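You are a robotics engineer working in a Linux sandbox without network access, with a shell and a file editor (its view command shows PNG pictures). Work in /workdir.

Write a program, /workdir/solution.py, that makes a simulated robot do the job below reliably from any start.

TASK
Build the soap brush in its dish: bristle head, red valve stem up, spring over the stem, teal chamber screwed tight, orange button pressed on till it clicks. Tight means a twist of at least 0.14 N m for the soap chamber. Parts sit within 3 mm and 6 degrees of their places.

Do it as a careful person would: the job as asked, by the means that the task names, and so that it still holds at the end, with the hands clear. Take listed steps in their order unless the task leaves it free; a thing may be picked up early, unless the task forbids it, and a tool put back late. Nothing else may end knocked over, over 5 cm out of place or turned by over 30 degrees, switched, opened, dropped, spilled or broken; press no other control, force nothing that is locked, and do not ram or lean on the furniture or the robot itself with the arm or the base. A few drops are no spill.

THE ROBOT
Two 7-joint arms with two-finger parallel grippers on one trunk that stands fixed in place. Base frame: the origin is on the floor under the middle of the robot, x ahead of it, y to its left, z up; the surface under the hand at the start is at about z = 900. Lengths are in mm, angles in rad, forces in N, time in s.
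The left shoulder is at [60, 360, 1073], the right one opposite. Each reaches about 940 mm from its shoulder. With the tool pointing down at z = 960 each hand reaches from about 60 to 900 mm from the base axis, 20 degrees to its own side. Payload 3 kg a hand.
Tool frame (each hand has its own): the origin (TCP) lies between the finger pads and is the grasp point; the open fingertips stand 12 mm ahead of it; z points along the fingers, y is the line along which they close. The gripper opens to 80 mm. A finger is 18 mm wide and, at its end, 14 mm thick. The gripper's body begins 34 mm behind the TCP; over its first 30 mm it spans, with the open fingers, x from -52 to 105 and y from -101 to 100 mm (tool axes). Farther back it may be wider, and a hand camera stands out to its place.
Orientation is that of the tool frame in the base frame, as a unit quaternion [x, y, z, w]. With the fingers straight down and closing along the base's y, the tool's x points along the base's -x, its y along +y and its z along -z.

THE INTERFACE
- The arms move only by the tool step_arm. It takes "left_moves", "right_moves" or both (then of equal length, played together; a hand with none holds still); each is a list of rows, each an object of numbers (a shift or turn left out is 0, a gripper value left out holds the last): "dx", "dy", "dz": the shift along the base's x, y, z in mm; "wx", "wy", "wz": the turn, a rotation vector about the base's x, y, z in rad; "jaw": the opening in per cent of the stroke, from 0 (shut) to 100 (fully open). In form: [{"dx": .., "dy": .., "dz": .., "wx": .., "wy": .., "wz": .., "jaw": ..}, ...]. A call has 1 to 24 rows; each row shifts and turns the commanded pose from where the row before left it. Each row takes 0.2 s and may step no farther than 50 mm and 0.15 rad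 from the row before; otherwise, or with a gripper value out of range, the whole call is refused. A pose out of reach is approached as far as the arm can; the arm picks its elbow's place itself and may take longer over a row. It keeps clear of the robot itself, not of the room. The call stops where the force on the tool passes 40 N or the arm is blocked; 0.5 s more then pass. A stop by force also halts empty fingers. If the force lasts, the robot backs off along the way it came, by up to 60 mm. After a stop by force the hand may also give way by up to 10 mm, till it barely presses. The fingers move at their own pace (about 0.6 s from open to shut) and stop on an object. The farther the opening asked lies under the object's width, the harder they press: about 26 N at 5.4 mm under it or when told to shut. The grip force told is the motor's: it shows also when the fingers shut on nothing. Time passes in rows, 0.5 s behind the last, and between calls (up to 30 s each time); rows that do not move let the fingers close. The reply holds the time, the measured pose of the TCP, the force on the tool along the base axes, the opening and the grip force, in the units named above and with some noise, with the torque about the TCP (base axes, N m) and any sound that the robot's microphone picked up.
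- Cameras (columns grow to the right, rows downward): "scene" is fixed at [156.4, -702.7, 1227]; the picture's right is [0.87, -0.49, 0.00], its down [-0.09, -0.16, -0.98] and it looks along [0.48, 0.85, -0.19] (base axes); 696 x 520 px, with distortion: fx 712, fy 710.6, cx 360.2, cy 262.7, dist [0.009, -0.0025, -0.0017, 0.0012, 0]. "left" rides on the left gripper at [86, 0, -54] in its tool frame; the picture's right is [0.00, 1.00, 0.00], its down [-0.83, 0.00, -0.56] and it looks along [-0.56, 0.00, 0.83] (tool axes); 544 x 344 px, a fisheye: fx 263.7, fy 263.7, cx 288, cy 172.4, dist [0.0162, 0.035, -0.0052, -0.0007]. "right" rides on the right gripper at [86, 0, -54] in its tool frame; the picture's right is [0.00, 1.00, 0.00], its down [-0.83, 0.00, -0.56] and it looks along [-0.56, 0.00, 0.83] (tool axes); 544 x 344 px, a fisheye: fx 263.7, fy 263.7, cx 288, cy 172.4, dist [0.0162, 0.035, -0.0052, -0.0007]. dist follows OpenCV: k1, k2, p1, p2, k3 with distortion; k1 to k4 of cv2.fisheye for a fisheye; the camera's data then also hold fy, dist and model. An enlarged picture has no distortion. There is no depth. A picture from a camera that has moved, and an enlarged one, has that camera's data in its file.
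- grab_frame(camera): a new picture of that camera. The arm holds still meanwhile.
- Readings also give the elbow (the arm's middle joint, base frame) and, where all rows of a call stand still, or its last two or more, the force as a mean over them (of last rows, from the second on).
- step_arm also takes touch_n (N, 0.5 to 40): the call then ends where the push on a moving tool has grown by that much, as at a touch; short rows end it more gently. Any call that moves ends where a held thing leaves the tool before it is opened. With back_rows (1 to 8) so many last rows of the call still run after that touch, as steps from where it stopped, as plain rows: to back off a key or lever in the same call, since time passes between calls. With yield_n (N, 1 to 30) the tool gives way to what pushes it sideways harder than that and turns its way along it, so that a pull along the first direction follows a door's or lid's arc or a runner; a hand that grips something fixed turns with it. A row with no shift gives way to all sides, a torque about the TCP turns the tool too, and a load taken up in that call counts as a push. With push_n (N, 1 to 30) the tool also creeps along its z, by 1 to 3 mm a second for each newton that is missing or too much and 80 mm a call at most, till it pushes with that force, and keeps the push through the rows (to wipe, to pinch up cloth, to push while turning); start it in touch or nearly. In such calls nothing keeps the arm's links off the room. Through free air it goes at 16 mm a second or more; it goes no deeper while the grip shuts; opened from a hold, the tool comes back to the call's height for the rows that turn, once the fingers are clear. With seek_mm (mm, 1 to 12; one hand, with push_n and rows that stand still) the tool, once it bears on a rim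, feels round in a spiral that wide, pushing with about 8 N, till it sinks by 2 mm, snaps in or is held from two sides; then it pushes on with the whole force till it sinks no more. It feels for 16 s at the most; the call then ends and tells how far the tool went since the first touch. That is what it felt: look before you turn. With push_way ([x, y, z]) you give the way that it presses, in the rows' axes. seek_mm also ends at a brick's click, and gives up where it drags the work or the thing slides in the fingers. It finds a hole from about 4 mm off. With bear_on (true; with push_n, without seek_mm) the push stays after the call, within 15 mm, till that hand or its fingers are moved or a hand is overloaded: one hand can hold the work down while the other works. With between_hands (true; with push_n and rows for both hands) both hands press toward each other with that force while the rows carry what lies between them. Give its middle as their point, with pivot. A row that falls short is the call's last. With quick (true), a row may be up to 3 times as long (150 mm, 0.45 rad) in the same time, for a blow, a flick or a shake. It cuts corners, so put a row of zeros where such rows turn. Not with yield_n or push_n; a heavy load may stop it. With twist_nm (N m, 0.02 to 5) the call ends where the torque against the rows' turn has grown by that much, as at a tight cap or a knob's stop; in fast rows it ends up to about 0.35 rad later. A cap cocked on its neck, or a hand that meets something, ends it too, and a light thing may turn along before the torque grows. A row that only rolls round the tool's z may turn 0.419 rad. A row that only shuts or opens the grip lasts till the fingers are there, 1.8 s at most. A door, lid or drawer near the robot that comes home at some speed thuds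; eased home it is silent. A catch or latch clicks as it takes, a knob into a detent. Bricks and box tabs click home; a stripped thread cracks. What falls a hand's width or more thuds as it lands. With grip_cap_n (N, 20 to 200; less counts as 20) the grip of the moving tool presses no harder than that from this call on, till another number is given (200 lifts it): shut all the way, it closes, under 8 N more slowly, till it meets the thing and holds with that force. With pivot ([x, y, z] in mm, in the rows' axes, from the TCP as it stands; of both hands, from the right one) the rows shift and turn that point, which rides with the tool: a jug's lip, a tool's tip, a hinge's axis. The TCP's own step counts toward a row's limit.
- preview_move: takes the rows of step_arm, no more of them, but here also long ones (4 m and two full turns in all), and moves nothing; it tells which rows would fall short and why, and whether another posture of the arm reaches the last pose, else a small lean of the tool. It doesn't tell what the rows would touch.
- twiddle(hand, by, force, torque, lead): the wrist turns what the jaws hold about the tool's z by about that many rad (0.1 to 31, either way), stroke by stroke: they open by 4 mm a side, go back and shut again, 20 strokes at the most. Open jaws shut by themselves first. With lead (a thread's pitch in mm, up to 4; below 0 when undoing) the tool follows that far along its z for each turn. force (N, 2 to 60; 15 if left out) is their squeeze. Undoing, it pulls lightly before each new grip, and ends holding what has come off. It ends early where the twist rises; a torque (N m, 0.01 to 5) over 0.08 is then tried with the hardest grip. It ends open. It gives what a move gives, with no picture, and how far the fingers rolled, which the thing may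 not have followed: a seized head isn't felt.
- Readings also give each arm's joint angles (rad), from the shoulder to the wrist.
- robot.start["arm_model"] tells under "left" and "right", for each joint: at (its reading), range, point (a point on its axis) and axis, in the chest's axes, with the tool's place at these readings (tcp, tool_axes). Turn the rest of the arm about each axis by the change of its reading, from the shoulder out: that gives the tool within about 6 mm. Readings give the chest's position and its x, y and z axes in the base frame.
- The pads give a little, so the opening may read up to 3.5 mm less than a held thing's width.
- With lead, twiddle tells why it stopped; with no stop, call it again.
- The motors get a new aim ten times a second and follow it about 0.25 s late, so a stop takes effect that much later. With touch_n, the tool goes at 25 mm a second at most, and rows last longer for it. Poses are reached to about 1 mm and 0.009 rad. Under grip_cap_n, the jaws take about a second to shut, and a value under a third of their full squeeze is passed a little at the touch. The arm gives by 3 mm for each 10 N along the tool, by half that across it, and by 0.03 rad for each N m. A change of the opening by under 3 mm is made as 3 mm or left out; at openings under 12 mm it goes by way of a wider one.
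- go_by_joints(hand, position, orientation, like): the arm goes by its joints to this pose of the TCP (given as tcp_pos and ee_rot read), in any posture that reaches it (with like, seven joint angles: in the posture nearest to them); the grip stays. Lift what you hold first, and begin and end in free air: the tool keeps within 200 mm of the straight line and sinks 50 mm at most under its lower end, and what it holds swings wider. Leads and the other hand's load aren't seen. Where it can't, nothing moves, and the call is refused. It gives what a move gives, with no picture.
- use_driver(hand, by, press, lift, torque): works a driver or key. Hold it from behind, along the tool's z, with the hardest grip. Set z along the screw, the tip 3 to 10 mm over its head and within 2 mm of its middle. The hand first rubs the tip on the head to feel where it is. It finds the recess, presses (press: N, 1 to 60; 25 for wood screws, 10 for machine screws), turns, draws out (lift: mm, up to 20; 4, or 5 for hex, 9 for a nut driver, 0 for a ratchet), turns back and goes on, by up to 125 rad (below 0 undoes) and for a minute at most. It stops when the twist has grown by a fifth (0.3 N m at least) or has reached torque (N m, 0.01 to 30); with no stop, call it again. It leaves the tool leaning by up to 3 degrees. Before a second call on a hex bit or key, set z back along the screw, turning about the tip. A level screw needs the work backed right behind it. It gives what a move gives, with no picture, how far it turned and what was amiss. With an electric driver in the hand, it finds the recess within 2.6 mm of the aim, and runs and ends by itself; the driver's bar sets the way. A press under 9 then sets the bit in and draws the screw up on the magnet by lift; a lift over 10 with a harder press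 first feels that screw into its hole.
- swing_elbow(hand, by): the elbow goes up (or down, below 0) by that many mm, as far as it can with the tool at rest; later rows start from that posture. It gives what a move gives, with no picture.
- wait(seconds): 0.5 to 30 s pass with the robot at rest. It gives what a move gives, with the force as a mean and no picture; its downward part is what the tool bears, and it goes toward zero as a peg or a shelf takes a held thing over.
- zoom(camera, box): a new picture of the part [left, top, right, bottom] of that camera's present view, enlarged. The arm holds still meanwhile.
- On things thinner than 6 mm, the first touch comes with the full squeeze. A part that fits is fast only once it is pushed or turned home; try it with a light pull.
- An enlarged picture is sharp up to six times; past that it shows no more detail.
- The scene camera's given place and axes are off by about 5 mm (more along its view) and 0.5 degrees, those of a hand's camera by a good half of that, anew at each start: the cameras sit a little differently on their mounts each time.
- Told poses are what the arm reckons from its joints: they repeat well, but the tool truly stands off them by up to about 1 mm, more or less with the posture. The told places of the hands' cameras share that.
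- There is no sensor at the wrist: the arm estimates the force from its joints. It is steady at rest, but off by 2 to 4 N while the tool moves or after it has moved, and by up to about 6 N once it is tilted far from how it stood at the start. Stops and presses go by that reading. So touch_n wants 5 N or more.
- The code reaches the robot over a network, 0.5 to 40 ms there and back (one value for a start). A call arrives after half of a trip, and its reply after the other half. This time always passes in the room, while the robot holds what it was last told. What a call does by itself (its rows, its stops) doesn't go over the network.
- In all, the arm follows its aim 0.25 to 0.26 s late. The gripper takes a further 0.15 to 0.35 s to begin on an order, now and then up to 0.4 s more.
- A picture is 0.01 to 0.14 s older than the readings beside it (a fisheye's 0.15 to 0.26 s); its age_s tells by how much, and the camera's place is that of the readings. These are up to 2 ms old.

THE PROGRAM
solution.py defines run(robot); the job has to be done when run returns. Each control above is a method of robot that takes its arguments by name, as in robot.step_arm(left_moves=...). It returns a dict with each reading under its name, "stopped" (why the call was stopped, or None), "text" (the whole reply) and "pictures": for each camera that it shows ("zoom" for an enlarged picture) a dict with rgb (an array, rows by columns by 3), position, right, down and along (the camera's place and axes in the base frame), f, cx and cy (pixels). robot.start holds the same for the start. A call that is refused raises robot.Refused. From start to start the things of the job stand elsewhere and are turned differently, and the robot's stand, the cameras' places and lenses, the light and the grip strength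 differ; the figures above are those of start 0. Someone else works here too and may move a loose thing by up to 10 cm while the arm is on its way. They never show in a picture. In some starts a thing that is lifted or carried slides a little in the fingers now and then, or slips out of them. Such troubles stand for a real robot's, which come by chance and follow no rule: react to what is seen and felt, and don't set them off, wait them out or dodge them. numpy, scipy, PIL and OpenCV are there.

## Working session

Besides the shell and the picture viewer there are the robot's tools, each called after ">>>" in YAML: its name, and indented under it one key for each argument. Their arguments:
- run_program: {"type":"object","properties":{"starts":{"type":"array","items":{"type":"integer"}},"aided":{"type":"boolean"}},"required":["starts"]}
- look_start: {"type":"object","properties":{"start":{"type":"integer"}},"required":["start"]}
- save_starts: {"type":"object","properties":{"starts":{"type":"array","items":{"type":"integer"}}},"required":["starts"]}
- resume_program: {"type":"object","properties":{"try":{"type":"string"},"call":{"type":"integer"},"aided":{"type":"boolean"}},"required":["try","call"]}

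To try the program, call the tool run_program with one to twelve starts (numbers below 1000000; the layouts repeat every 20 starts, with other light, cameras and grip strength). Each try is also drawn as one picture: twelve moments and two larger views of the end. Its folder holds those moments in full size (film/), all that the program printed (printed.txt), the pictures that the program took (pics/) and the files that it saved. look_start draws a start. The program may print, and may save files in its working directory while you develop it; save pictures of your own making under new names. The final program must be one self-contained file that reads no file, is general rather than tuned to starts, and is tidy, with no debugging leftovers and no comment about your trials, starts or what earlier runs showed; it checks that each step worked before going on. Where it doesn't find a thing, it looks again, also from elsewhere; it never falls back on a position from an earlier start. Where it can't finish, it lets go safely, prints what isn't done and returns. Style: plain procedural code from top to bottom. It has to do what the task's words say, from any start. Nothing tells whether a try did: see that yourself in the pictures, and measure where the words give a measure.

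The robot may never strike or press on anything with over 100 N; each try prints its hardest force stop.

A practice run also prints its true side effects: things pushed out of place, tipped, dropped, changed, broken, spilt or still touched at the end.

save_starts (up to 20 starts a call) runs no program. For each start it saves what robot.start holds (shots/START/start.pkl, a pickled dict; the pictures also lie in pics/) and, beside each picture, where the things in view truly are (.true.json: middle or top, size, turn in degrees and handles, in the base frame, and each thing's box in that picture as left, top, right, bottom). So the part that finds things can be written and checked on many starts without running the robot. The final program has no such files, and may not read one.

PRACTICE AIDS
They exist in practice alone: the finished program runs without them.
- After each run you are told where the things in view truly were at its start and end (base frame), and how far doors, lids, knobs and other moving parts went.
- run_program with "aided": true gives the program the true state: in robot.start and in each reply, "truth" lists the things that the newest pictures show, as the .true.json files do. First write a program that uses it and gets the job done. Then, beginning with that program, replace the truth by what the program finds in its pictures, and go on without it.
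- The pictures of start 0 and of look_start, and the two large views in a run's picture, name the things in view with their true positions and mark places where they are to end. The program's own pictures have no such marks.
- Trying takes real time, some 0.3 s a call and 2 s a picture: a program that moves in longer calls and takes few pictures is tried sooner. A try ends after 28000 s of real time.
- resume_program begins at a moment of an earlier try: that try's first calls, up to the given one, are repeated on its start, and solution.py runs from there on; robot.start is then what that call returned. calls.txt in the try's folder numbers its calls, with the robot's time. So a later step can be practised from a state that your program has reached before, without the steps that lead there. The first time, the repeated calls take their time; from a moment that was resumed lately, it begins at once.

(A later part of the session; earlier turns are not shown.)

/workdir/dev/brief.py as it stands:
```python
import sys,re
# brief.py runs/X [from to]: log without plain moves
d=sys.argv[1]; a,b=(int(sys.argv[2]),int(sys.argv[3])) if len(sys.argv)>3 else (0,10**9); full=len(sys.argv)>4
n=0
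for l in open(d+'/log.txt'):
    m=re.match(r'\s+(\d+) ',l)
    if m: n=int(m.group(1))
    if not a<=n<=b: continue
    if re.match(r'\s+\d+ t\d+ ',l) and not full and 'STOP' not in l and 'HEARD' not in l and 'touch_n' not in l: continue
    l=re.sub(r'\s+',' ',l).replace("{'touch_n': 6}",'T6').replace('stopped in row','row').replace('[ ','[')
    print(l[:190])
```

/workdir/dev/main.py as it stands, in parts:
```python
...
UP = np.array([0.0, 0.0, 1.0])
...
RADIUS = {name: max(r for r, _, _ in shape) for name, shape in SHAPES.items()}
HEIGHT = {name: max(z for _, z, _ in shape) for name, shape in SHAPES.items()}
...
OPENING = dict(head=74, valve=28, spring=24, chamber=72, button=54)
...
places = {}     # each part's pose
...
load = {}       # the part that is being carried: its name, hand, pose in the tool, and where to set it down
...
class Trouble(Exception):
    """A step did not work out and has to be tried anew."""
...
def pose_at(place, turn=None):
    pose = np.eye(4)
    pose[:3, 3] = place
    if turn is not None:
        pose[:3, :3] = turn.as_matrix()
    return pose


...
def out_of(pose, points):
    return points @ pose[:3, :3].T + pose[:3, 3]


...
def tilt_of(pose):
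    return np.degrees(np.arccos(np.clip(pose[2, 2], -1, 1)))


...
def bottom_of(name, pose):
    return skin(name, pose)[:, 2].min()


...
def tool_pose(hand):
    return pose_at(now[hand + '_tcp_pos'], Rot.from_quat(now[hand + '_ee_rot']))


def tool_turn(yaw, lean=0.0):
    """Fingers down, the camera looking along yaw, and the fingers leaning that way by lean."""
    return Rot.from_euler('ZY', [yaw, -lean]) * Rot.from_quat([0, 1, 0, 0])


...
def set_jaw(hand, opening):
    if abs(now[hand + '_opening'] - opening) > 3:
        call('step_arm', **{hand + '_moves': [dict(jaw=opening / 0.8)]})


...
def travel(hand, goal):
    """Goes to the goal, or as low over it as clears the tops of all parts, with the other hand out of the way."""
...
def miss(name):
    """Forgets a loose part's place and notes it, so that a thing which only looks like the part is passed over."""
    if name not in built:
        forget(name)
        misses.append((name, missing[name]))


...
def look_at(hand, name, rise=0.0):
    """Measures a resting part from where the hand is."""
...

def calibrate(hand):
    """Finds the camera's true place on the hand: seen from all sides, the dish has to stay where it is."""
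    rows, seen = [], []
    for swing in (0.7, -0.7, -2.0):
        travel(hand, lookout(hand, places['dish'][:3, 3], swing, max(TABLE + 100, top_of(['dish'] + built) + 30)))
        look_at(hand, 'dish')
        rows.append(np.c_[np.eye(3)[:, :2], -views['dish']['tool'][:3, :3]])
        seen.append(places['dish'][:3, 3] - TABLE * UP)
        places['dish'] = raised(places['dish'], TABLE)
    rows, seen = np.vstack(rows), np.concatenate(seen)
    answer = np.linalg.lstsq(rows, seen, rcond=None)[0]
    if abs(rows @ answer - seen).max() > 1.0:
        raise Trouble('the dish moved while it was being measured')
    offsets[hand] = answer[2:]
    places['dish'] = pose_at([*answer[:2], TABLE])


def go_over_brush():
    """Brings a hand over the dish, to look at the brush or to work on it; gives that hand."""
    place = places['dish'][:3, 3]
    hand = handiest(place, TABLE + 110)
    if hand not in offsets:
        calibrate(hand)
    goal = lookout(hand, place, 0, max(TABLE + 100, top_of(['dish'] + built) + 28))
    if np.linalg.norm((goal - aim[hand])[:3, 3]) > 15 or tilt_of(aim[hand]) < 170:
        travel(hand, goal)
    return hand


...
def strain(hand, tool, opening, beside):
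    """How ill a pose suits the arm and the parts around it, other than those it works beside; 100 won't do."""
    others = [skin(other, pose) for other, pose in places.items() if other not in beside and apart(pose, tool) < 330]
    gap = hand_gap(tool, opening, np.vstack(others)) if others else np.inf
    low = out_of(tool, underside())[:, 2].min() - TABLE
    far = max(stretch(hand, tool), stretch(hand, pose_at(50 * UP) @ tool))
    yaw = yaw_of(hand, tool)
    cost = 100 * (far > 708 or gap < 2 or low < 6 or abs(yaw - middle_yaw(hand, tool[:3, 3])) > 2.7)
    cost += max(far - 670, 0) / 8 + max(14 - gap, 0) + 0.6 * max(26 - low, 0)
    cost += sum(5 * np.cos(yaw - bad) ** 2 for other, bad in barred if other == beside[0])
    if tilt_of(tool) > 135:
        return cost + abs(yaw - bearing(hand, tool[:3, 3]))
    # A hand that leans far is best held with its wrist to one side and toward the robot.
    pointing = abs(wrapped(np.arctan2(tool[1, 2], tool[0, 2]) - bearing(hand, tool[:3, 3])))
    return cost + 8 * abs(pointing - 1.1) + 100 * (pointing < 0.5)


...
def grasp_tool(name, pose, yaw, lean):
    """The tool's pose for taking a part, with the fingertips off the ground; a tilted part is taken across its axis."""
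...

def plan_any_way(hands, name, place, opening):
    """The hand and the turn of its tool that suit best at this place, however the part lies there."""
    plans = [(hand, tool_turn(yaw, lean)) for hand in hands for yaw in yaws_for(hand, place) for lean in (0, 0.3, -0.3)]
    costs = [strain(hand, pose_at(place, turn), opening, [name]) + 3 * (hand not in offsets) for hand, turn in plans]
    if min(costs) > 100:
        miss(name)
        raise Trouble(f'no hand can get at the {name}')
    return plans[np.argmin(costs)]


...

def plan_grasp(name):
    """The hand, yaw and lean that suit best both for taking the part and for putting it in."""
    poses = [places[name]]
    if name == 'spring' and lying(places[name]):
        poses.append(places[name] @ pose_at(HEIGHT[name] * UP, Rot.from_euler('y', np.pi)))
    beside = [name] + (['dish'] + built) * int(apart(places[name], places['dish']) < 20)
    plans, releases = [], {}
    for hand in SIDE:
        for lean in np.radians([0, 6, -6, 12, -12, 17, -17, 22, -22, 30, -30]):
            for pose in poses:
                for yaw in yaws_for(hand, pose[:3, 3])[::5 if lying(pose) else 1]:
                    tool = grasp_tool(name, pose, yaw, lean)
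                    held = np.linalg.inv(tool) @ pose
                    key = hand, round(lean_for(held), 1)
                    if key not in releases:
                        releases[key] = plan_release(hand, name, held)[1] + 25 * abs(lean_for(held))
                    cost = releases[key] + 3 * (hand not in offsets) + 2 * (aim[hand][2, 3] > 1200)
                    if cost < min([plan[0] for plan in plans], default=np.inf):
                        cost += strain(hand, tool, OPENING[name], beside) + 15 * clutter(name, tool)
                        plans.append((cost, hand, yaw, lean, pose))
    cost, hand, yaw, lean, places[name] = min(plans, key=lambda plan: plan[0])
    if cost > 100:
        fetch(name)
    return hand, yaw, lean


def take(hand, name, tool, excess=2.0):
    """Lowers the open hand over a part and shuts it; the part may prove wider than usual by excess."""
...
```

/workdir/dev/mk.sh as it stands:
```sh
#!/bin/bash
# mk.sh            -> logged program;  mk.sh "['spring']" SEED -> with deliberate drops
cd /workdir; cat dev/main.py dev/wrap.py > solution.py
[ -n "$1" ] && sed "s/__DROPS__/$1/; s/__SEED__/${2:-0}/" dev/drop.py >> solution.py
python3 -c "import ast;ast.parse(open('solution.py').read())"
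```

```bash
cd /workdir && python3 dev/brief.py runs/030_start5 52 222| cut -c1-170 | grep -v "dish q\|askew head\|review\|free_hands" | head -90
```

```text
 53 spot valve q1.13 [537.7 -39.3 908.9 t90.0] true [539 -40 897-921 t90] 0.8s 
>> pick valve 
 56 fit_resting valve q1.16 [539.1 -40.0 908.9 t90.0] true [539 -40 897-921 t90] 0.1s 
 58 t95 l n13 T6 [539.2 -40.3 915.4] yaw35 lean17.3 o57.6 F[0. 1.1 1.1] Tz-0.09 
Trouble: the valve lay too near to other parts. 
 62 t104 l n17 T6 [615.3 -84.6 915.6] yaw22 lean17.0 o43.6 F[0.1 0.5 0.5] Tz0.09 STOP row 17 (left 
 68 fit_askew valve q0.00 [386.6 25.3 939.0 t0.0] true [616 -84 897-921 t90] 0.6s 
>> search 
 71 spot valve q1.02 [614.1 -84.1 908.9 t90.0] true [616 -84 897-921 t90] 0.6s 
>> pick valve 
 74 fit_resting valve q1.25 [615.4 -84.0 908.9 t90.0] true [616 -84 897-921 t90] 0.1s 
 76 t126 l n13 T6 [612.7 -74.8 915.3] yaw-77 lean17.2 o28.0 F[-0.6 1. 0.2] Tz-0.08 
>> put valve 
 81 fit_held valve q0.70 [226.8 -20.2 996.6 t0.2] true [227 -20 996-1040 t1] held [-32.2 0.2 -3.9] guess [-32.2 0. -3.2] 0.0s 
 81 fit_near head q1.06 [391.5 21.8 905.0 t0.0] true [391 21 905-951 t0] 0.0s 
 84 t142 l n9 T6 [385.7 20.4 982.2] yaw-166 lean107.2 o6.8 F[-0.7 0. 0.6] Tz0.12 STOP row 6 (left h 
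 87 fit_held valve q0.68 [226.5 -20.7 996.8 t0.2] true [227 -20 996-1040 t1] held [-32.2 0.2 -3.9] guess [-32.2 0.2 -3.9] 0.0s 
 87 fit_near head q1.06 [393.8 22.7 905.0 t0.0] true [391 21 905-951 t0] 0.0s 
 90 t150 l n9 T6 [388.3 21.6 983.6] yaw-166 lean107.5 o6.8 F[0.7 -1. 0.5] Tz0.23 STOP row 5 (left h 
 93 fit_held valve q0.66 [228.7 -20.1 996.9 t0.1] true [229 -20 996-1040 t1] held [-32.2 0.1 -3.9] guess [-32.2 0.2 -3.9] 0.0s 
 93 fit_near head q1.02 [393.7 22.4 905.0 t0.0] true [391 21 905-951 t0] 0.0s 
 96 t159 l n9 T6 [387.4 20.6 982.8] yaw-166 lean107.3 o6.8 F[0.3 -1.2 -0.6] Tz0.17 STOP row 6 (left h 
 99 fit_held valve q0.66 [228.5 -19.5 997.4 t0.1] true [229 -19 997-1041 t1] held [-32.2 0.1 -3.9] guess [-32.2 0.1 -3.9] 0.0s 
 99 fit_near head q1.01 [393.4 22.6 905.0 t0.0] true [391 21 905-951 t0] 0.0s 
 102 t168 l n9 T6 [389.5 21.7 983.7] yaw-165 lean107.3 o6.8 F[-0.3 -1. -0.4] Tz0.19 STOP row 6 (left h 
 105 fit_held valve q0.63 [228.7 -19.5 997.0 t0.2] true [229 -19 996-1040 t1] held [-32.2 0.1 -3.9] guess [-32.2 0.1 -3.9] 0.2s 
 105 fit_near head q1.01 [393.9 22.4 905.0 t0.0] true [391 21 905-951 t0] 0.0s 
 108 t178 l n9 T6 [385.2 19.5 981.8] yaw-166 lean107.1 o6.8 F[1.1 -1.9 -0.3] Tz0.22 STOP row 6 (left h 
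 111 fit_held valve q0.61 [229.3 -19.4 997.2 t0.2] true [229 -19 996-1041 t1] held [-32.2 0.1 -3.9] guess [-32.2 0.1 -3.9] 0.3s 
 111 fit_near head q1.03 [394.2 22.7 905.0 t0.0] true [392 21 905-951 t0] 0.0s 
 114 t187 l n9 T6 [391.8 21.5 984. ] yaw-166 lean107.1 o6.8 F[0.4 -1.4 -0.6] Tz0.23 STOP row 5 (left h 
Trouble: the valve does not go in. 
 118 t200 l n24 T6 [613.6 -74.2 935.7] yaw-76 lean17.0 o6.8 F[0.9 -0.5 1.1] Tz-0.1 
 119 t202 l n5 T6 [613.3 -74.2 915.4] yaw-76 lean17.1 o6.8 F[-0.8 -0.6 -0.6] Tz-0.04 
 125 fit_askew valve q0.00 [387.7 25.1 939.0 t0.0] true [616 -84 896-921 t90] 0.8s 
>> search 
 128 spot valve q1.03 [614.6 -83.9 908.9 t90.0] true [616 -84 896-921 t90] 0.7s 
>> pick valve 
 131 fit_resting valve q1.22 [615.8 -83.9 908.9 t90.0] true [616 -84 896-921 t90] 0.1s 
 133 fit_resting valve q1.27 [615.7 -83.9 908.9 t90.0] true [616 -84 896-921 t90] 0.1s 
 135 fit_resting valve q1.24 [615.7 -83.9 908.9 t90.0] true [616 -84 896-921 t90] 0.1s 
 137 t228 l n13 T6 [613.6 -73.4 914.3] yaw-77 lean12.1 o28.0 F[-0.1 0.1 -0.1] Tz-0.1 
>> put valve 
 142 fit_held valve q0.60 [256.0 -13.9 994.0 t0.1] true [256 -14 994-1038 t0] held [-33.2 0.1 -1.7] guess [-33.2 0. -1.5] 0.2s 
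 142 fit_near head q1.06 [393.2 22.1 905.0 t0.0] true [392 21 905-951 t0] 0.0s 
 145 t244 l n9 T6 [387.8 20.5 981.1] yaw-166 lean101.9 o6.8 F[0.8 -0.6 -0.7] Tz0.27 STOP row 7 (left h 
 148 fit_held valve q0.57 [257.2 -12.3 994.1 t0.3] true [257 -12 994-1038 t0] held [-33.2 0.1 -1.6] guess [-33.2 0.1 -1.7] 0.2s 
 148 fit_near head q1.09 [393.8 23.0 905.0 t0.0] true [392 22 905-951 t0] 0.1s 
 151 t253 l n9 T6 [388.6 21.5 981.5] yaw-166 lean102.3 o6.8 F[1. -0.6 -0.3] Tz0.1 STOP row 7 (left h 
 154 fit_held valve q0.62 [257.6 -11.2 993.9 t0.2] true [258 -11 994-1038 t0] held [-33.2 0.1 -1.6] guess [-33.2 0.1 -1.6] 0.2s 
 154 fit_near head q1.08 [394.8 23.5 905.0 t0.0] true [394 22 905-951 t0] 0.0s 
 157 t262 l n9 T6 [388. 22.1 977.5] yaw-166 lean102.1 o6.8 F[0.2 0.2 0.2] Tz0.04 STOP row 8 (left h 
 160 fit_held valve q0.60 [258.8 -11.3 993.5 t0.1] true [259 -11 993-1038 t0] held [-33.2 0.2 -1.6] guess [-33.2 0.1 -1.6] 0.3s 
 160 fit_near head q1.06 [394.8 24.5 905.0 t0.0] true [394 23 905-951 t0] 0.0s 
 163 t271 l n9 T6 [390.4 23.2 982.2] yaw-166 lean102.1 o6.8 F[0.8 -1.4 -1.2] Tz0.24 STOP row 6 (left h 
 166 fit_held valve q0.65 [258.9 -9.9 993.8 t0.1] true [259 -10 993-1038 t0] held [-33.2 0.1 -1.6] guess [-33.2 0.2 -1.6] 0.0s 
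 166 fit_near head q1.06 [395.8 24.6 905.0 t0.0] true [394 23 905-951 t0] 0.0s 
 169 t280 l n9 T6 [387.7 22.2 977.3] yaw-165 lean102.0 o6.8 F[0.7 -1. -1.5] Tz0.15 STOP row 8 (left h 
 172 fit_held valve q0.68 [259.3 -10.1 993.4 t0.1] true [259 -10 993-1038 t0] held [-33.2 0.2 -1.6] guess [-33.2 0.1 -1.6] 0.0s 
 172 fit_near head q1.07 [395.0 24.4 905.0 t0.0] true [393 23 905-951 t0] 0.1s 
 175 t288 l n9 T6 [392.6 24.7 983.7] yaw-166 lean102.0 o6.8 F[0.4 -1.6 0.8] Tz0.23 STOP row 6 (left h 
Trouble: the valve does not go in. 
 179 t302 l n24 T6 [613.4 -73.5 933. ] yaw-76 lean12.2 o6.8 F[-0.7 0.4 -0.2] Tz-0.01 
 180 t303 l n5 T6 [613.6 -73.2 914.6] yaw-76 lean12.1 o6.8 F[0.7 0.3 2.3] Tz0.02 
 186 fit_askew valve q0.00 [389.0 27.2 939.0 t0.0] true [616 -84 896-921 t90] 0.7s 
>> search 
 189 spot valve q1.05 [614.9 -83.7 908.9 t90.0] true [616 -84 896-921 t90] 0.8s 
>> pick valve 
 192 fit_resting valve q1.24 [616.1 -83.8 908.9 t90.0] true [616 -84 896-921 t90] 0.1s 
 194 fit_resting valve q1.24 [616.2 -83.7 908.9 t90.0] true [616 -84 896-921 t90] 0.1s 
 196 fit_resting valve q1.23 [616.2 -83.7 908.9 t90.0] true [616 -84 896-921 t90] 0.1s 
 198 t330 l n13 T6 [613.8 -73.8 915. ] yaw-77 lean17.3 o28.4 F[-0.5 -0.4 0.3] Tz-0.1 
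>> put valve 
 203 fit_held valve q0.63 [227.6 -19.2 996.0 t0.5] true [228 -19 996-1040 t1] held [-32.6 0.2 -4. ] guess [-32.6 0. -3.9] 0.3s 
 203 fit_near head q1.06 [395.0 24.5 905.0 t0.0] true [393 23 905-951 t0] 0.0s 
 206 t347 l n9 T6 [388.8 23.7 982.3] yaw-165 lean107.0 o6.8 F[-1.6 -1.8 -0.5] Tz0.25 STOP row 6 (left h 
 209 fit_held valve q0.60 [228.8 -18.5 996.5 t0.3] true [228 -19 997-1041 t0] held [-33.2 0.1 -3.8] guess [-32.6 0.2 -4. ] 0.4s 
 209 fit_near head q1.06 [395.2 24.6 905.0 t0.0] true [394 23 905-951 t0] 0.1s 
 212 t356 l n9 T6 [389.1 22.4 983.4] yaw-166 lean107.1 o6.8 F[0. -0.8 -0.2] Tz0.07 STOP row 6 (left h 
 215 fit_held valve q0.69 [227.2 -18.7 996.0 t0.7] true [227 -19 996-1040 t0] held [-33.2 0.1 -3.7] guess [-33.2 0.1 -3.8] 0.0s 
 215 fit_near head q1.04 [395.8 24.5 905.0 t0.0] true [394 23 905-951 t0] 0.1s 
 218 t365 l n9 T6 [388. 22.8 983.5] yaw-166 lean107.7 o6.8 F[-1.2 -2.4 3.7] Tz0.24 STOP row 6 (left hand): the force on the tool passed its limit at 40 N (the readings ar
Trouble: the left hand did not get there (row 6 (left hand): the force on the tool passed its limit at 40 N (the readings are from after the stop); the commanded pose is 
 222 t379 l n24 T6 [613.5 -74.6 932.9] yaw-76 lean16.8 o6.8 F[0. -0.2 0.3] Tz-0.1 
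```

```bash
cd /workdir
python3 - <<'EOF'
p='/workdir/dev/main.py'; s=open(p).read()
def rep(a,b):
    global s
    assert s.count(a)==1,(s.count(a),a)
    s=s.replace(a,b)
a=s.index("def plan_any_way("); b=s.index("def plan_grasp(name)")
s=s[:a]+'''def plan_fetch(name, opening):
    """The hand and the pose of its tool that suit best for gripping a part by whatever sides are free."""
    place = out_of(places[name], HEIGHT[name] / 2 * UP)
    place[2] = max(place[2], bottom_of(name, places[name]) + 15.5)
    plans = [(hand, pose_at(place, tool_turn(yaw, lean)))
             for hand in SIDE for yaw in yaws_for(hand, place) for lean in (0, 0.3, -0.3)]
    costs = [strain(hand, tool, opening, [name]) + 3 * (hand not in offsets) for hand, tool in plans]
    if min(costs) > 100:
        miss(name)
        raise Trouble(f'no hand can get at the {name}')
    return plans[np.argmin(costs)]


def plan_lay_down(hand, name, tool, opening):
    """Where to lay down a part that is gripped anyhow, so that it can then be taken across its axis."""
    plans, start = [], pose_at(tool[:3, 3] * [1, 1, 0] + bottom_of(name, places[name]) * UP)
    for free in vacated + [start]:
        for angle in np.radians(np.arange(0, 360, 20)):
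            carry = pose_at(free[:3, 3], Rot.from_euler('z', angle)) @ np.linalg.inv(start)
            pose = carry @ places[name]
            proper = grasp_tool(name, pose, np.arctan2(-pose[1, 2], -pose[0, 2]), 0.25)
            cost = min(strain(other, proper, OPENING[name], [name]) for other in SIDE)
            plans.append((cost + strain(hand, carry @ tool, opening, [name]), carry @ tool))
    return min(plans, key=lambda plan: plan[0])[1]


def fetch(name):
    """Grips a part that lies too near to others for a proper grasp, to have it laid down in the open."""
    opening = min(np.hypot(HEIGHT[name], 2 * RADIUS[name]) + 10, 80)
    for looked in (False, True):
        hand, tool = plan_fetch(name, opening)
        calibrate(hand)
        travel(hand, tool)
        set_jaw(hand, opening)
        if not looked:
            look_at(hand, name)
    rest = plan_lay_down(hand, name, tool, opening)
    take(hand, name, tool, excess=opening)
    load.update(hand=hand, name=name, held=np.linalg.inv(tool_pose(hand)) @ places[name], rest=rest)
    raise Trouble(f'the {name} lay too near to other parts')


'''+s[b:]
rep("""    rows, seen = [], []
    for swing in (0.7""","""    if hand in offsets:
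        return
    rows, seen = [], []
    for swing in (0.7""")
rep("""    if hand not in offsets:
        calibrate(hand)
    goal =""","""    calibrate(hand)
    goal =""")
rep("""        if hand not in offsets:
            calibrate(hand)
        travel(hand, grasp_tool""","""        calibrate(hand)
        travel(hand, grasp_tool""")
rep("""    # A hand that leans far is best held with its wrist to one side and toward the robot.
""","""    # A hand that leans far is best held with its wrist to one side and toward the robot, and well off the counter.
""")
rep("""100 * (pointing < 0.5)
""","""100 * (pointing < 0.5 or tilt_of(tool) < 95)
""")
open(p,'w').write(s)
EOF
awk 'length>120' dev/main.py; dev/mk.sh
```

```text
(no output)
```

>>> run_program:
  starts: [22,24,27,28,29,34,37,38]
  aided: true

```text
start 22: the program ran to its end; ended at 300 s after 159 calls; force stops 0; side effects: none; picture: runs/031_start22/film.png
truly, at the start (base frame, mm): brush dish middle [692.0, 137.0, 908.0], turned -71.0 degrees; bristle head middle [704.0, 0.0, 923.0], turned -30.0 degrees; brush valve middle [597.0, 73.0, 922.0], turned -56.0 degrees; valve spring middle [631.0, 19.0, 912.0], turned -157.0 degrees; soap chamber middle [683.0, -107.0, 926.0], turned -115.0 degrees; push button middle [808.0, -56.0, 912.0], turned -1.0 degrees; mug of coffee middle [940.0, -335.0, 947.0], turned -120.0 degrees; dish cloth middle [945.0, -123.0, 904.0], its own corners [[850.0, -28.0, 903.0], [851.0, -217.0, 904.0], [1039.0, -214.0, 903.0], [1037.0, -31.0, 903.0]], 100% lying open
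truly, at the end (base frame, mm): brush dish middle [693.0, 137.0, 908.0], turned -75.0 degrees; bristle head middle [693.0, 136.0, 928.0], turned -84.0 degrees; brush valve middle [693.0, 136.0, 961.0], turned -111.0 degrees; valve spring middle [693.0, 137.0, 969.0], turned -150.0 degrees; soap chamber middle [693.0, 136.0, 965.0], turned -162.0 degrees; push button middle [693.0, 136.0, 997.0], turned -22.0 degrees; kitchen scale tare button middle [897.0, 70.0, 919.0], slid to -0.0 (shut 0.0, open 2.0); kitchen scale middle [980.0, 130.0, 909.0], turned -87.0 degrees; dish cloth middle [945.0, -123.0, 904.0], its own corners [[850.0, -28.0, 903.0], [851.0, -217.0, 904.0], [1039.0, -214.0, 903.0], [1037.0, -31.0, 903.0]], 100% lying open
truly, parts that move: kitchen scale tare button slides from 0 (shut) to 2 (open) mm: -0 at the start, -0 to -0 on the way, -0 at the end; blender speed dial turns from 0 (shut) to 120 (open) degrees: 0 at the start, 0 to 0 on the way, 0 at the end; left crockery cupboard door turns from 0 (shut) to 100 (open) degrees: 0 at the start, 0 to 0 on the way, 0 at the end; dial turns from 0 (shut) to 355 (open) degrees: 0 at the start, 0 to 0 on the way, 0 at the end
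119 Trouble: the fingers did not close on the button.
158 The brush is built.

start 24: the program ran to its end; ended at 263 s after 152 calls; force stops 0; side effects: none; picture: runs/031_start24/film.png
truly, at the start (base frame, mm): brush dish middle [593.0, -14.0, 908.0], turned -180.0 degrees; bristle head middle [622.0, 183.0, 923.0], turned 93.0 degrees; brush valve middle [558.0, 101.0, 922.0], turned -37.0 degrees; valve spring middle [741.0, 46.0, 912.0], turned -91.0 degrees; soap chamber middle [739.0, -112.0, 926.0], turned 14.0 degrees; push button middle [627.0, 89.0, 912.0], turned -140.0 degrees; mug of coffee middle [890.0, -385.0, 947.0], turned -120.0 degrees; dish cloth middle [895.0, -173.0, 904.0], its own corners [[800.0, -78.0, 903.0], [801.0, -267.0, 904.0], [989.0, -264.0, 903.0], [987.0, -81.0, 903.0]], 100% lying open; kitchen scale tare button middle [847.0, 20.0, 919.0], slid to -0.0 (shut 0.0, open 2.0); blender speed dial middle [1037.0, -180.0, 985.0], turned to 0.0 degrees (shut 0.0, open 120.0); dial middle [1010.0, -340.0, 948.0], turned to 0.0 degrees (shut 0.0, open 355.0); kitchen scale middle [930.0, 80.0, 909.0], turned -87.0 degrees; kitchen timer middle [1010.0, -340.0, 917.0], turned -90.0 degrees
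truly, at the end (base frame, mm): brush dish middle [593.0, -14.0, 908.0], turned 178.0 degrees; bristle head middle [594.0, -14.0, 928.0], turned 32.0 degrees; brush valve middle [594.0, -14.0, 961.0], turned -77.0 degrees; valve spring middle [593.0, -14.0, 969.0], turned -132.0 degrees; soap chamber middle [594.0, -14.0, 965.0], turned 56.0 degrees; push button middle [594.0, -14.0, 997.0], turned -131.0 degrees; kitchen scale tare button middle [847.0, 20.0, 919.0], slid to -0.0 (shut 0.0, open 2.0); dish cloth middle [895.0, -173.0, 904.0], its own corners [[800.0, -78.0, 903.0], [801.0, -267.0, 904.0], [989.0, -264.0, 903.0], [987.0, -81.0, 903.0]], 100% lying open; kitchen scale middle [930.0, 80.0, 909.0], turned -87.0 degrees
truly, parts that move: kitchen scale tare button slides from 0 (shut) to 2 (open) mm: -0 at the start, -0 to -0 on the way, -0 at the end; blender speed dial turns from 0 (shut) to 120 (open) degrees: 0 at the start, 0 to 0 on the way, 0 at the end; dial turns from 0 (shut) to 355 (open) degrees: 0 at the start, 0 to 0 on the way, 0 at the end; left crockery cupboard door turns from 0 (shut) to 100 (open) degrees: 0 at the start, 0 to 0 on the way, 0 at the end
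151 The brush is built.

start 27: the program ran to its end; ended at 228 s after 141 calls; force stops 0; side effects: none; picture: runs/031_start27/film.png
truly, at the start (base frame, mm): brush dish middle [416.0, -70.0, 908.0], turned 63.0 degrees; bristle head middle [365.0, 55.0, 923.0], turned -175.0 degrees; brush valve middle [376.0, 163.0, 922.0], turned -7.0 degrees; valve spring middle [607.0, -131.0, 912.0], turned 65.0 degrees; soap chamber middle [558.0, -81.0, 926.0], turned 155.0 degrees; push button middle [508.0, -8.0, 912.0], turned -30.0 degrees; knob middle [749.0, 425.0, 1175.0], turned -45.0 degrees; kitchen scale middle [601.0, 219.0, 909.0], turned -42.0 degrees; kitchen scale tare button middle [584.0, 119.0, 919.0], slid to -0.0 (shut 0.0, open 2.0); kitchen roll middle [749.0, 425.0, 1024.0], turned -45.0 degrees; milk jug middle [799.0, 269.0, 950.0], turned -135.0 degrees; kitchen roll stand middle [749.0, 425.0, 1037.0], turned -45.0 degrees; blender jug middle [944.0, 159.0, 1153.0], turned -45.0 degrees; blender speed dial middle [861.0, 112.0, 985.0], turned to 0.0 degrees (shut 0.0, open 120.0); dish cloth middle [755.0, 16.0, 904.0], its own corners [[621.0, 16.0, 903.0], [755.0, -117.0, 904.0], [886.0, 18.0, 903.0], [754.0, 146.0, 903.0]], 100% lying open; blender middle [926.0, 177.0, 975.0], turned -45.0 degrees
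truly, at the end (base frame, mm): brush dish middle [417.0, -71.0, 908.0], turned 61.0 degrees; bristle head middle [417.0, -71.0, 928.0], turned 157.0 degrees; brush valve middle [416.0, -70.0, 961.0], turned -47.0 degrees; valve spring middle [415.0, -71.0, 969.0], turned 4.0 degrees; soap chamber middle [417.0, -71.0, 965.0], turned 106.0 degrees; push button middle [417.0, -71.0, 997.0], turned -71.0 degrees; kitchen scale tare button middle [584.0, 119.0, 919.0], slid to -0.0 (shut 0.0, open 2.0); kitchen scale middle [601.0, 219.0, 909.0], turned -42.0 degrees; dish cloth middle [755.0, 16.0, 904.0], its own corners [[621.0, 16.0, 903.0], [755.0, -117.0, 904.0], [886.0, 18.0, 903.0], [754.0, 146.0, 903.0]], 100% lying open
truly, parts that move: kitchen scale tare button slides from 0 (shut) to 2 (open) mm: -0 at the start, -0 to -0 on the way, -0 at the end; blender speed dial turns from 0 (shut) to 120 (open) degrees: 0 at the start, 0 to 0 on the way, 0 at the end; dial turns from 0 (shut) to 355 (open) degrees: 0 at the start, 0 to 0 on the way, 0 at the end; left crockery cupboard door turns from 0 (shut) to 100 (open) degrees: 0 at the start, 0 to 0 on the way, 0 at the end
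140 The brush is built.

start 28: the program ran to its end; ended at 391 s after 216 calls; force stops 0; side effects: none; picture: runs/031_start28/film.png
truly, at the start (base frame, mm): brush dish middle [581.0, -94.0, 908.0], turned 41.0 degrees; bristle head middle [461.0, 164.0, 923.0], turned 65.0 degrees; brush valve middle [458.0, 14.0, 922.0], turned -26.0 degrees; valve spring middle [629.0, 141.0, 912.0], turned -50.0 degrees; soap chamber middle [641.0, 4.0, 926.0], turned -97.0 degrees; push button middle [516.0, 55.0, 912.0], turned -147.0 degrees; kitchen scale tare button middle [655.0, 189.0, 919.0], slid to -0.0 (shut 0.0, open 2.0); kitchen scale middle [672.0, 290.0, 909.0], turned -42.0 degrees; kitchen roll middle [820.0, 495.0, 1024.0], turned -45.0 degrees; milk jug middle [870.0, 339.0, 950.0], turned -135.0 degrees; dish cloth middle [825.0, 86.0, 904.0], its own corners [[692.0, 86.0, 903.0], [826.0, -47.0, 904.0], [957.0, 89.0, 903.0], [825.0, 217.0, 903.0]], 100% lying open; blender speed dial middle [931.0, 182.0, 985.0], turned to 0.0 degrees (shut 0.0, open 120.0); blender jug middle [1015.0, 230.0, 1153.0], turned -45.0 degrees; kitchen roll stand middle [820.0, 495.0, 1037.0], turned -45.0 degrees
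truly, at the end (base frame, mm): brush dish middle [582.0, -95.0, 908.0], turned 36.0 degrees; bristle head middle [582.0, -95.0, 928.0], turned 150.0 degrees; brush valve middle [582.0, -96.0, 961.0], turned -31.0 degrees; valve spring middle [582.0, -96.0, 969.0], turned -102.0 degrees; soap chamber middle [582.0, -95.0, 965.0], turned -151.0 degrees; push button middle [582.0, -95.0, 997.0], turned -154.0 degrees; kitchen scale tare button middle [655.0, 189.0, 919.0], slid to -0.0 (shut 0.0, open 2.0); dish cloth middle [825.0, 86.0, 904.0], its own corners [[692.0, 86.0, 903.0], [826.0, -47.0, 904.0], [957.0, 89.0, 903.0], [825.0, 217.0, 903.0]], 100% lying open; mug of coffee middle [972.0, -67.0, 947.0], turned -75.0 degrees
truly, parts that move: kitchen scale tare button slides from 0 (shut) to 2 (open) mm: -0 at the start, -0 to -0 on the way, -0 at the end; blender speed dial turns from 0 (shut) to 120 (open) degrees: 0 at the start, 0 to 0 on the way, 0 at the end; left crockery cupboard door turns from 0 (shut) to 100 (open) degrees: 0 at the start, 0 to 0 on the way, 0 at the end; dial turns from 0 (shut) to 355 (open) degrees: 0 at the start, 0 to 0 on the way, 0 at the end
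24 Trouble: the head is not where it was seen.
35 Trouble: the head lay too near to other parts.
67 Trouble: the valve slipped out of the fingers.
100 Trouble: the spring slipped out of the fingers.
215 The brush is built.

start 29: the program ran to its end; ended at 359 s after 204 calls; force stops 0; side effects: none; picture: runs/031_start29/film.png
truly, at the start (base frame, mm): brush dish middle [598.0, 73.0, 908.0], turned -81.0 degrees; bristle head middle [593.0, 185.0, 923.0], turned 57.0 degrees; brush valve middle [712.0, -33.0, 922.0], turned -178.0 degrees; valve spring middle [526.0, -5.0, 912.0], turned -4.0 degrees; soap chamber middle [585.0, -74.0, 926.0], turned -42.0 degrees; push button middle [708.0, 60.0, 912.0], turned 174.0 degrees; kitchen scale tare button middle [797.0, 70.0, 919.0], slid to -0.0 (shut 0.0, open 2.0); dish cloth middle [845.0, -123.0, 904.0], its own corners [[750.0, -28.0, 903.0], [751.0, -217.0, 904.0], [939.0, -214.0, 903.0], [937.0, -31.0, 903.0]], 100% lying open; mug of coffee middle [840.0, -335.0, 947.0], turned -120.0 degrees; kitchen scale middle [880.0, 130.0, 909.0], turned -87.0 degrees
truly, at the end (base frame, mm): brush dish middle [598.0, 73.0, 908.0], turned -81.0 degrees; bristle head middle [598.0, 74.0, 928.0], turned 47.0 degrees; brush valve middle [598.0, 73.0, 961.0], turned -171.0 degrees; valve spring middle [598.0, 74.0, 969.0], turned -20.0 degrees; soap chamber middle [526.0, -130.0, 926.0], turned -144.0 degrees; push button middle [708.0, 60.0, 912.0], turned 174.0 degrees; dish cloth middle [845.0, -123.0, 904.0], its own corners [[750.0, -28.0, 903.0], [751.0, -217.0, 904.0], [939.0, -214.0, 903.0], [937.0, -31.0, 903.0]], 100% lying open; kitchen scale tare button middle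 [797.0, 70.0, 919.0], slid to -0.0 (shut 0.0, open 2.0); mug of coffee middle [840.0, -335.0, 947.0], turned -120.0 degrees
truly, parts that move: kitchen scale tare button slides from 0 (shut) to 2 (open) mm: -0 at the start, -0 to -0 on the way, -0 at the end; blender speed dial turns from 0 (shut) to 120 (open) degrees: 0 at the start, 0 to 0 on the way, 0 at the end; dial turns from 0 (shut) to 355 (open) degrees: 0 at the start, 0 to 0 on the way, 0 at the end; left crockery cupboard door turns from 0 (shut) to 100 (open) degrees: 0 at the start, 0 to 0 on the way, 0 at the end
62 Trouble: the left hand did not get there (stopped in row 6 (left hand): the held thing left the tool; the commanded pose is now the measured one).
63 Trouble: the chamber slipped out of the fingers.
83 Trouble: the head is not where it was seen.
109 Trouble: the head is not where it was seen.
139 Trouble: the head is not where it was seen.
160 Trouble: the fingers did not close on the chamber.
170 Trouble: the chamber is not where it was seen.
196 Trouble: the head is not where it was seen.
196 Not done: chamber not in place, button not in place, chamber not tight, button not clicked.

start 34: the program ran to its end; ended at 245 s after 152 calls; force stops 0; side effects: none; picture: runs/031_start34/film.png
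truly, at the start (base frame, mm): brush dish middle [560.0, -165.0, 908.0], turned -47.0 degrees; bristle head middle [413.0, 92.0, 923.0], turned -18.0 degrees; brush valve middle [462.0, 33.0, 922.0], turned 74.0 degrees; valve spring middle [529.0, -35.0, 912.0], turned 128.0 degrees; soap chamber middle [625.0, -44.0, 926.0], turned -22.0 degrees; push button middle [476.0, -71.0, 912.0], turned 75.0 degrees; kitchen scale tare button middle [584.0, 118.0, 919.0], slid to -0.0 (shut 0.0, open 2.0); kitchen scale middle [601.0, 219.0, 909.0], turned -42.0 degrees; milk jug middle [799.0, 269.0, 950.0], turned -135.0 degrees; blender speed dial middle [861.0, 111.0, 985.0], turned to 0.0 degrees (shut 0.0, open 120.0); kitchen roll middle [750.0, 424.0, 1024.0], turned -45.0 degrees; dish cloth middle [755.0, 16.0, 904.0], its own corners [[621.0, 16.0, 903.0], [755.0, -118.0, 904.0], [886.0, 18.0, 903.0], [755.0, 146.0, 903.0]], 100% lying open; blender jug middle [944.0, 159.0, 1153.0], turned -45.0 degrees; blender lid middle [926.0, 177.0, 1262.0], turned -45.0 degrees; kitchen roll stand middle [750.0, 424.0, 1037.0], turned -45.0 degrees; blender middle [926.0, 177.0, 975.0], turned -45.0 degrees
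truly, at the end (base frame, mm): brush dish middle [561.0, -166.0, 908.0], turned -48.0 degrees; bristle head middle [560.0, -166.0, 928.0], turned -43.0 degrees; brush valve middle [560.0, -166.0, 961.0], turned 54.0 degrees; valve spring middle [561.0, -167.0, 969.0], turned 75.0 degrees; soap chamber middle [560.0, -166.0, 965.0], turned 27.0 degrees; push button middle [560.0, -166.0, 998.0], turned 75.0 degrees; dish cloth middle [755.0, 16.0, 904.0], its own corners [[621.0, 16.0, 903.0], [755.0, -118.0, 904.0], [886.0, 18.0, 903.0], [755.0, 146.0, 903.0]], 100% lying open; kitchen scale tare button middle [584.0, 118.0, 919.0], slid to -0.0 (shut 0.0, open 2.0); mug of coffee middle [902.0, -138.0, 947.0], turned -75.0 degrees; blender speed dial middle [861.0, 111.0, 985.0], turned to 0.0 degrees (shut 0.0, open 120.0)
truly, parts that move: kitchen scale tare button slides from 0 (shut) to 2 (open) mm: -0 at the start, -0 to -0 on the way, -0 at the end; blender speed dial turns from 0 (shut) to 120 (open) degrees: 0 at the start, 0 to 0 on the way, 0 at the end; dial turns from 0 (shut) to 355 (open) degrees: 0 at the start, 0 to 0 on the way, 0 at the end; left crockery cupboard door turns from 0 (shut) to 100 (open) degrees: 0 at the start, 0 to 0 on the way, 0 at the end
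151 The brush is built.

start 37: the program ran to its end; ended at 220 s after 129 calls; force stops 0; side effects: none; picture: runs/031_start37/film.png
truly, at the start (base frame, mm): brush dish middle [436.0, 16.0, 908.0], turned -51.0 degrees; bristle head middle [384.0, 112.0, 923.0], turned -40.0 degrees; brush valve middle [347.0, 64.0, 922.0], turned -91.0 degrees; valve spring middle [608.0, -97.0, 912.0], turned 150.0 degrees; soap chamber middle [547.0, -23.0, 926.0], turned -84.0 degrees; push button middle [517.0, 122.0, 912.0], turned -163.0 degrees; kitchen scale middle [636.0, 255.0, 909.0], turned -42.0 degrees; kitchen scale tare button middle [620.0, 154.0, 919.0], slid to -0.0 (shut 0.0, open 2.0); knob middle [785.0, 460.0, 1175.0], turned -45.0 degrees; kitchen roll middle [785.0, 460.0, 1024.0], turned -45.0 degrees; milk jug middle [834.0, 304.0, 950.0], turned -135.0 degrees; kitchen roll stand middle [785.0, 460.0, 1037.0], turned -45.0 degrees; blender speed dial middle [896.0, 147.0, 985.0], turned to 0.0 degrees (shut 0.0, open 120.0); blender jug middle [979.0, 195.0, 1153.0], turned -45.0 degrees; dish cloth middle [790.0, 51.0, 904.0], its own corners [[656.0, 51.0, 903.0], [790.0, -82.0, 904.0], [922.0, 54.0, 903.0], [790.0, 182.0, 903.0]], 100% lying open; blender middle [962.0, 213.0, 975.0], turned -45.0 degrees
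truly, at the end (base frame, mm): brush dish middle [436.0, 16.0, 908.0], turned -52.0 degrees; bristle head middle [435.0, 15.0, 928.0], turned -15.0 degrees; brush valve middle [435.0, 15.0, 961.0], turned -97.0 degrees; valve spring middle [434.0, 15.0, 969.0], turned 112.0 degrees; soap chamber middle [435.0, 15.0, 965.0], turned -136.0 degrees; push button middle [435.0, 15.0, 997.0], turned 126.0 degrees; kitchen scale tare button middle [620.0, 154.0, 919.0], slid to -0.0 (shut 0.0, open 2.0); kitchen scale middle [636.0, 255.0, 909.0], turned -42.0 degrees; dish cloth middle [790.0, 51.0, 904.0], its own corners [[656.0, 51.0, 903.0], [790.0, -82.0, 904.0], [922.0, 54.0, 903.0], [790.0, 182.0, 903.0]], 100% lying open
truly, parts that move: kitchen scale tare button slides from 0 (shut) to 2 (open) mm: -0 at the start, -0 to -0 on the way, -0 at the end; blender speed dial turns from 0 (shut) to 120 (open) degrees: 0 at the start, 0 to 0 on the way, 0 at the end; dial turns from 0 (shut) to 355 (open) degrees: 0 at the start, 0 to 0 on the way, 0 at the end
128 The brush is built.

start 38: the program ran to its end; ended at 302 s after 117 calls; force stops 0; side effects: none; picture: runs/031_start38/film.png
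truly, at the start (base frame, mm): brush dish middle [694.0, 104.0, 908.0], turned -109.0 degrees; bristle head middle [795.0, 221.0, 923.0], turned 129.0 degrees; brush valve middle [608.0, -2.0, 922.0], turned 123.0 degrees; valve spring middle [817.0, -25.0, 912.0], turned 108.0 degrees; soap chamber middle [765.0, -101.0, 926.0], turned 58.0 degrees; push button middle [671.0, -2.0, 912.0], turned 86.0 degrees
truly, at the end (base frame, mm): brush dish middle [694.0, 104.0, 908.0], turned -109.0 degrees; bristle head middle [694.0, 104.0, 928.0], turned 167.0 degrees; brush valve middle [694.0, 103.0, 961.0], turned 60.0 degrees; valve spring middle [817.0, -25.0, 912.0], turned 108.0 degrees; soap chamber middle [765.0, -101.0, 926.0], turned 58.0 degrees; push button middle [671.0, -2.0, 912.0], turned 86.0 degrees
truly, parts that move: kitchen scale tare button slides from 0 (shut) to 2 (open) mm: -0 at the start, -0 to -0 on the way, -0 at the end; blender speed dial turns from 0 (shut) to 120 (open) degrees: 0 at the start, 0 to 0 on the way, 0 at the end; left crockery cupboard door turns from 0 (shut) to 100 (open) degrees: 0 at the start, 0 to 0 on the way, 0 at the end
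35 Trouble: the head is not where it was seen.
74 Trouble: the spring is not where it was seen.
87 Trouble: the spring is not where it was seen.
98 Trouble: the spring is not where it was seen.
116 Trouble: the spring is not where it was seen.
116 Not done: spring not in place, chamber not in place, button not in place, chamber not tight, button not clicked.
```

```bash
cd /workdir && python3 dev/brief.py runs/031_start29 56 112| cut -c1-190 | grep -v "review\|free_hands"; echo; python3 dev/brief.py runs/031_start38 0 120| cut -c1-150 | grep -v "review\|free_hands\|dish q\|askew head"
```

```text
 58 fit_resting chamber q1.03 [584.7 -74.5 900.0 t0.0] true [585 -74 900-952 t0] 0.1s 
 60 t96 l n16 T6 [585.1 -75.1 928.9] yaw36 lean0.5 o71.5 F[0.8 -0.2 2.6] Tz0.18 
>> put chamber 
 62 t100 l n6 [584.7 -74.4 1025.3] yaw36 lean0.5 o40.8 F[0.9 0.3 2.2] Tz-0.18 STOP row 6 (left hand): the held thing left the tool; the commanded pose is now the measured one 
Trouble: the left hand did not get there (row 6 (left hand): the held thing left the tool; the commanded pose is now the measured one). 
Trouble: the chamber slipped out of the fingers. 
>> calibrate left 
 offsets {'left': array([1.9, -0.7, -0.6])} 
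 66 fit_resting dish q1.16 [597.4 72.7 900.0 t0.0] true [598 73 900-916 t0] 0.1s 
 67 fit_askew head q1.09 [597.6 72.9 905.0 t0.0] true [598 73 905-951 t0] 0.1s 
 68 fit_askew valve q0.86 [597.1 72.7 939.0 t0.0] true [597 73 939-983 t0] 0.1s 
 69 fit_askew spring q1.06 [596.0 72.6 957.0 t0.0] true [596 73 957-981 t0] 0.1s 
 70 fit_askew chamber q0.00 [600.3 64.1 945.0 t0.0] true [549 -57 892-960 t90] 2.4s 
>> search 
 73 spot chamber q0.99 [548.4 -58.2 926.0 t90.0] true [549 -57 892-960 t90] 2.0s 
>> pick chamber 
>> calibrate left 
 offsets {'left': array([1.9, -0.7, -0.6])} 
 76 fit_resting chamber q1.05 [548.3 -57.8 926.0 t90.0] true [549 -57 892-960 t90] 0.2s 
 78 t124 l n18 T6 [545.3 -56.1 927.1] yaw-29 lean21.8 o72.3 F[1.2 -0.3 3. ] Tz0.14 
>> put chamber 
 83 fit_held chamber q0.99 [539.4 36.9 1005.1 t0.3] true [540 37 1005-1057 t0] held [-27.1 -0.1 11.5] guess [-27.1 -0. 11.6] 0.1s 
 83 fit_near head q0.40 [597.7 73.0 905.0 t0.0] true [598 73 905-951 t0] 0.1s 
Trouble: the head is not where it was seen. 
 86 t147 l n24 T6 [545.3 -56.6 937.3] yaw-28 lean22.0 o51.2 F[0.2 0.6 2.2] Tz0.09 
 87 t148 l n3 T6 [545.5 -56.8 926.6] yaw-28 lean22.0 o51.2 F[1.1 0. 3.8] Tz0.09 STOP row 3 (left h 
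>> calibrate left 
 offsets {'left': array([1.9, -0.7, -0.6])} 
 92 fit_resting dish q1.19 [597.8 72.2 900.0 t0.0] true [598 73 900-916 t0] 0.1s 
 93 fit_askew head q1.11 [597.7 72.6 905.0 t0.0] true [598 73 905-951 t0] 0.1s 
 94 fit_askew valve q0.85 [597.2 72.4 939.0 t0.0] true [597 73 939-983 t0] 0.1s 
 95 fit_askew spring q1.13 [596.2 72.2 957.0 t0.0] true [596 73 957-981 t0] 0.1s 
 96 fit_askew chamber q0.00 [606.0 75.3 945.0 t0.0] true [550 -55 895-957 t90] 2.6s 
>> search 
 99 spot chamber q0.98 [550.1 -55.4 926.0 t90.0] true [550 -55 895-957 t90] 2.2s 
>> pick chamber 
>> calibrate left 
 offsets {'left': array([1.9, -0.7, -0.6])} 
 102 fit_resting chamber q1.01 [549.7 -55.3 926.0 t90.0] true [550 -55 895-957 t90] 0.2s 
 104 t173 l n18 T6 [547.3 -53.9 926.5] yaw-29 lean21.7 o72.0 F[-0.3 0.7 3.4] Tz0.17 
>> put chamber 
 109 fit_held chamber q0.96 [613.0 139.5 1004.7 t0.2] true [613 140 1005-1057 t0] held [-26.4 -0.1 11.6] guess [-26.4 0. 11.1] 0.1s 
 109 fit_near head q0.19 [596.1 68.7 905.0 t0.0] true [598 73 905-951 t0] 0.1s 
Trouble: the head is not where it was seen. 
 112 t195 l n24 T6 [547.3 -54.4 937.3] yaw-28 lean21.8 o50.7 F[0.4 -1.1 2.3] Tz0.05 

>> search 
 3 spot valve q1.19 [609.9 -1.2 898.2 t0.0] true [608 -2 900-944 t0] 0.1s 
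 3 spot button q1.29 [671.8 -1.5 899.1 t0.0] true [671 -2 900-923 t0] 0.1s 
 11 spot head q1.20 [795.0 221.4 899.4 t0.0] true [795 221 900-946 t0] 0.4s 
 19 spot spring q0.58 [540.6 -43.8 884.6 t90.0] true [817 -25 900-924 t0] 15.4s 
 20 spot spring q0.79 [528.5 -148.9 910.6 t89.9] true [817 -25 900-924 t0] 15.0s 
 21 spot spring q0.89 [522.4 -119.8 911.0 t90.0] true [817 -25 900-924 t0] 10.1s 
 25 spot chamber q1.24 [765.1 -103.8 899.5 t0.0] true [765 -101 900-952 t0] 3.8s 
>> pick head 
>> calibrate left 
 offsets {'left': array([-1.1, 3.4, 5. ])} 
 35 fit_resting head q0.02 [805.2 209.1 900.0 t0.0] true [818 131 900-946 t0] 0.1s 
Trouble: the head is not where it was seen. 
>> calibrate left 
 offsets {'left': array([-1.1, 3.4, 5. ])} 
>> search 
 41 spot head q1.08 [817.6 130.0 900.0 t0.0] true [818 131 900-946 t0] 4.1s 
>> pick head 
>> calibrate left 
 offsets {'left': array([-1.1, 3.4, 5. ])} 
 44 fit_resting head q1.29 [817.5 130.8 900.0 t0.0] true [818 131 900-946 t0] 0.1s 
>> calibrate left 
 offsets {'left': array([-1.1, 3.4, 5. ])} 
 46 fit_resting head q1.32 [817.8 130.7 900.0 t0.0] true [818 131 900-946 t0] 0.1s 
 48 t145 l n10 T6 [817.6 130.6 933.4] yaw-62 lean5.9 o74.0 F[-0.9 0.3 0.7] Tz0.18 
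>> put head 
 52 fit_held head q1.06 [694.0 103.9 966.0 t0.2] true [694 104 966-1012 t0] held [3.5 0.1 33.7] guess [3.5 0. 33.6] 0.1s 
 54 t154 l n8 T6 [694.3 103.8 938.9] yaw-22 lean5.9 o52.2 F[0.6 -1.1 -0.3] Tz0.22 STOP row 8 (left h 
>> pick valve 
>> calibrate left 
 offsets {'left': array([-1.1, 3.4, 5. ])} 
 60 fit_resting valve q1.43 [608.0 -1.9 900.0 t0.0] true [608 -2 900-944 t0] 0.1s 
 62 t165 l n9 T6 [608.1 -2.1 934.9] yaw-33 lean0.2 o28.1 F[-1. -0.9 2.1] Tz0.19 
>> put valve 
 66 fit_held valve q0.95 [694.3 104.0 973.0 t0.4] true [694 104 973-1017 t0] held [0.2 -0.1 34.8] guess [0.2 -0. 35. ] 0.0s 
 66 fit_near head q1.05 [693.7 103.4 905.0 t0.0] true [694 104 905-951 t0] 0.1s 
 68 t174 l n9 T6 [694. 103. 973.9] yaw-97 lean0.3 o7.4 F[-1. -0.5 2.1] Tz0.22 STOP row 9 (left h 
 71 fit_askew valve q1.22 [694.0 103.2 939.0 t0.0] true [694 103 939-983 t0] 0.1s 
>> pick spring 
>> calibrate left 
 offsets {'left': array([-1.1, 3.4, 5. ])} 
 74 fit_resting spring q0.05 [506.1 -124.3 907.1 t90.0] true [817 -25 900-924 t0] 0.7s 
Trouble: the spring is not where it was seen. 
>> calibrate left 
 offsets {'left': array([-1.1, 3.4, 5. ])} 
 78 fit_askew valve q1.20 [693.9 103.6 939.0 t0.0] true [694 103 939-983 t0] 0.1s 
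 79 fit_askew spring q0.00 [685.3 109.2 957.0 t0.0] true [817 -25 900-924 t0] 5.1s 
>> search 
 82 spot spring q0.77 [479.2 -195.0 907.2 t90.0] true [817 -25 900-924 t0] 10.3s 
 83 spot spring q0.74 [471.0 -226.8 907.2 t90.1] true [817 -25 900-924 t0] 5.0s 
 84 spot spring q0.82 [463.9 -152.0 907.2 t90.2] true [817 -25 900-924 t0] 7.8s 
>> pick spring 
>> calibrate left 
 offsets {'left': array([-1.1, 3.4, 5. ])} 
 87 fit_resting spring q0.07 [478.3 -166.9 907.1 t89.8] true [817 -25 900-924 t0] 0.6s 
Trouble: the spring is not where it was seen. 
>> calibrate left 
 offsets {'left': array([-1.1, 3.4, 5. ])} 
 91 fit_askew valve q1.20 [694.3 103.6 939.0 t0.0] true [694 103 939-983 t0] 0.1s 
 92 fit_askew spring q0.00 [681.7 110.2 961.8 t24.7] true [817 -25 900-924 t0] 5.3s 
>> search 
 95 spot spring q0.84 [442.0 -242.6 907.3 t90.2] true [817 -25 900-924 t0] 7.8s 
>> pick spring 
>> calibrate left 
 offsets {'left': array([-1.1, 3.4, 5. ])} 
 98 fit_resting spring q0.07 [444.9 -237.9 907.1 t89.8] true [817 -25 900-924 t0] 0.7s 
Trouble: the spring is not where it was seen. 
>> calibrate left 
 offsets {'left': array([-1.1, 3.4, 5. ])} 
 102 fit_askew valve q1.19 [694.1 103.6 939.0 t0.0] true [694 103 939-983 t0] 0.1s 
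 103 fit_askew spring q0.00 [682.5 110.1 960.7 t24.8] true [817 -25 900-924 t0] 4.8s 
>> search 
 106 spot spring q0.86 [464.5 -390.6 907.2 t90.0] true [817 -25 900-924 t0] 4.8s 
>> pick spring 
>> calibrate right 
 offsets {'left': array([-1.1, 3.4, 5. ]), 'right': array([1.2, 0.1, -1.6])} 
 116 fit_resting spring q0.03 [449.5 -376.3 907.2 t90.0] true [817 -25 900-924 t0] 0.7s 
Trouble: the spring is not where it was seen. 
Not done: spring not in place, chamber not in place, button not in place, chamber not tight, button not clicked. 
CPU 166.136518493 set() 
END dish[694 104 900-916 t0] head[694 104 905-951 t0] valve[694 103 939-983 t0] spring[817 -25 900-924 t0] chamber[765 -101 900-952 t0] button[671 -2 
```

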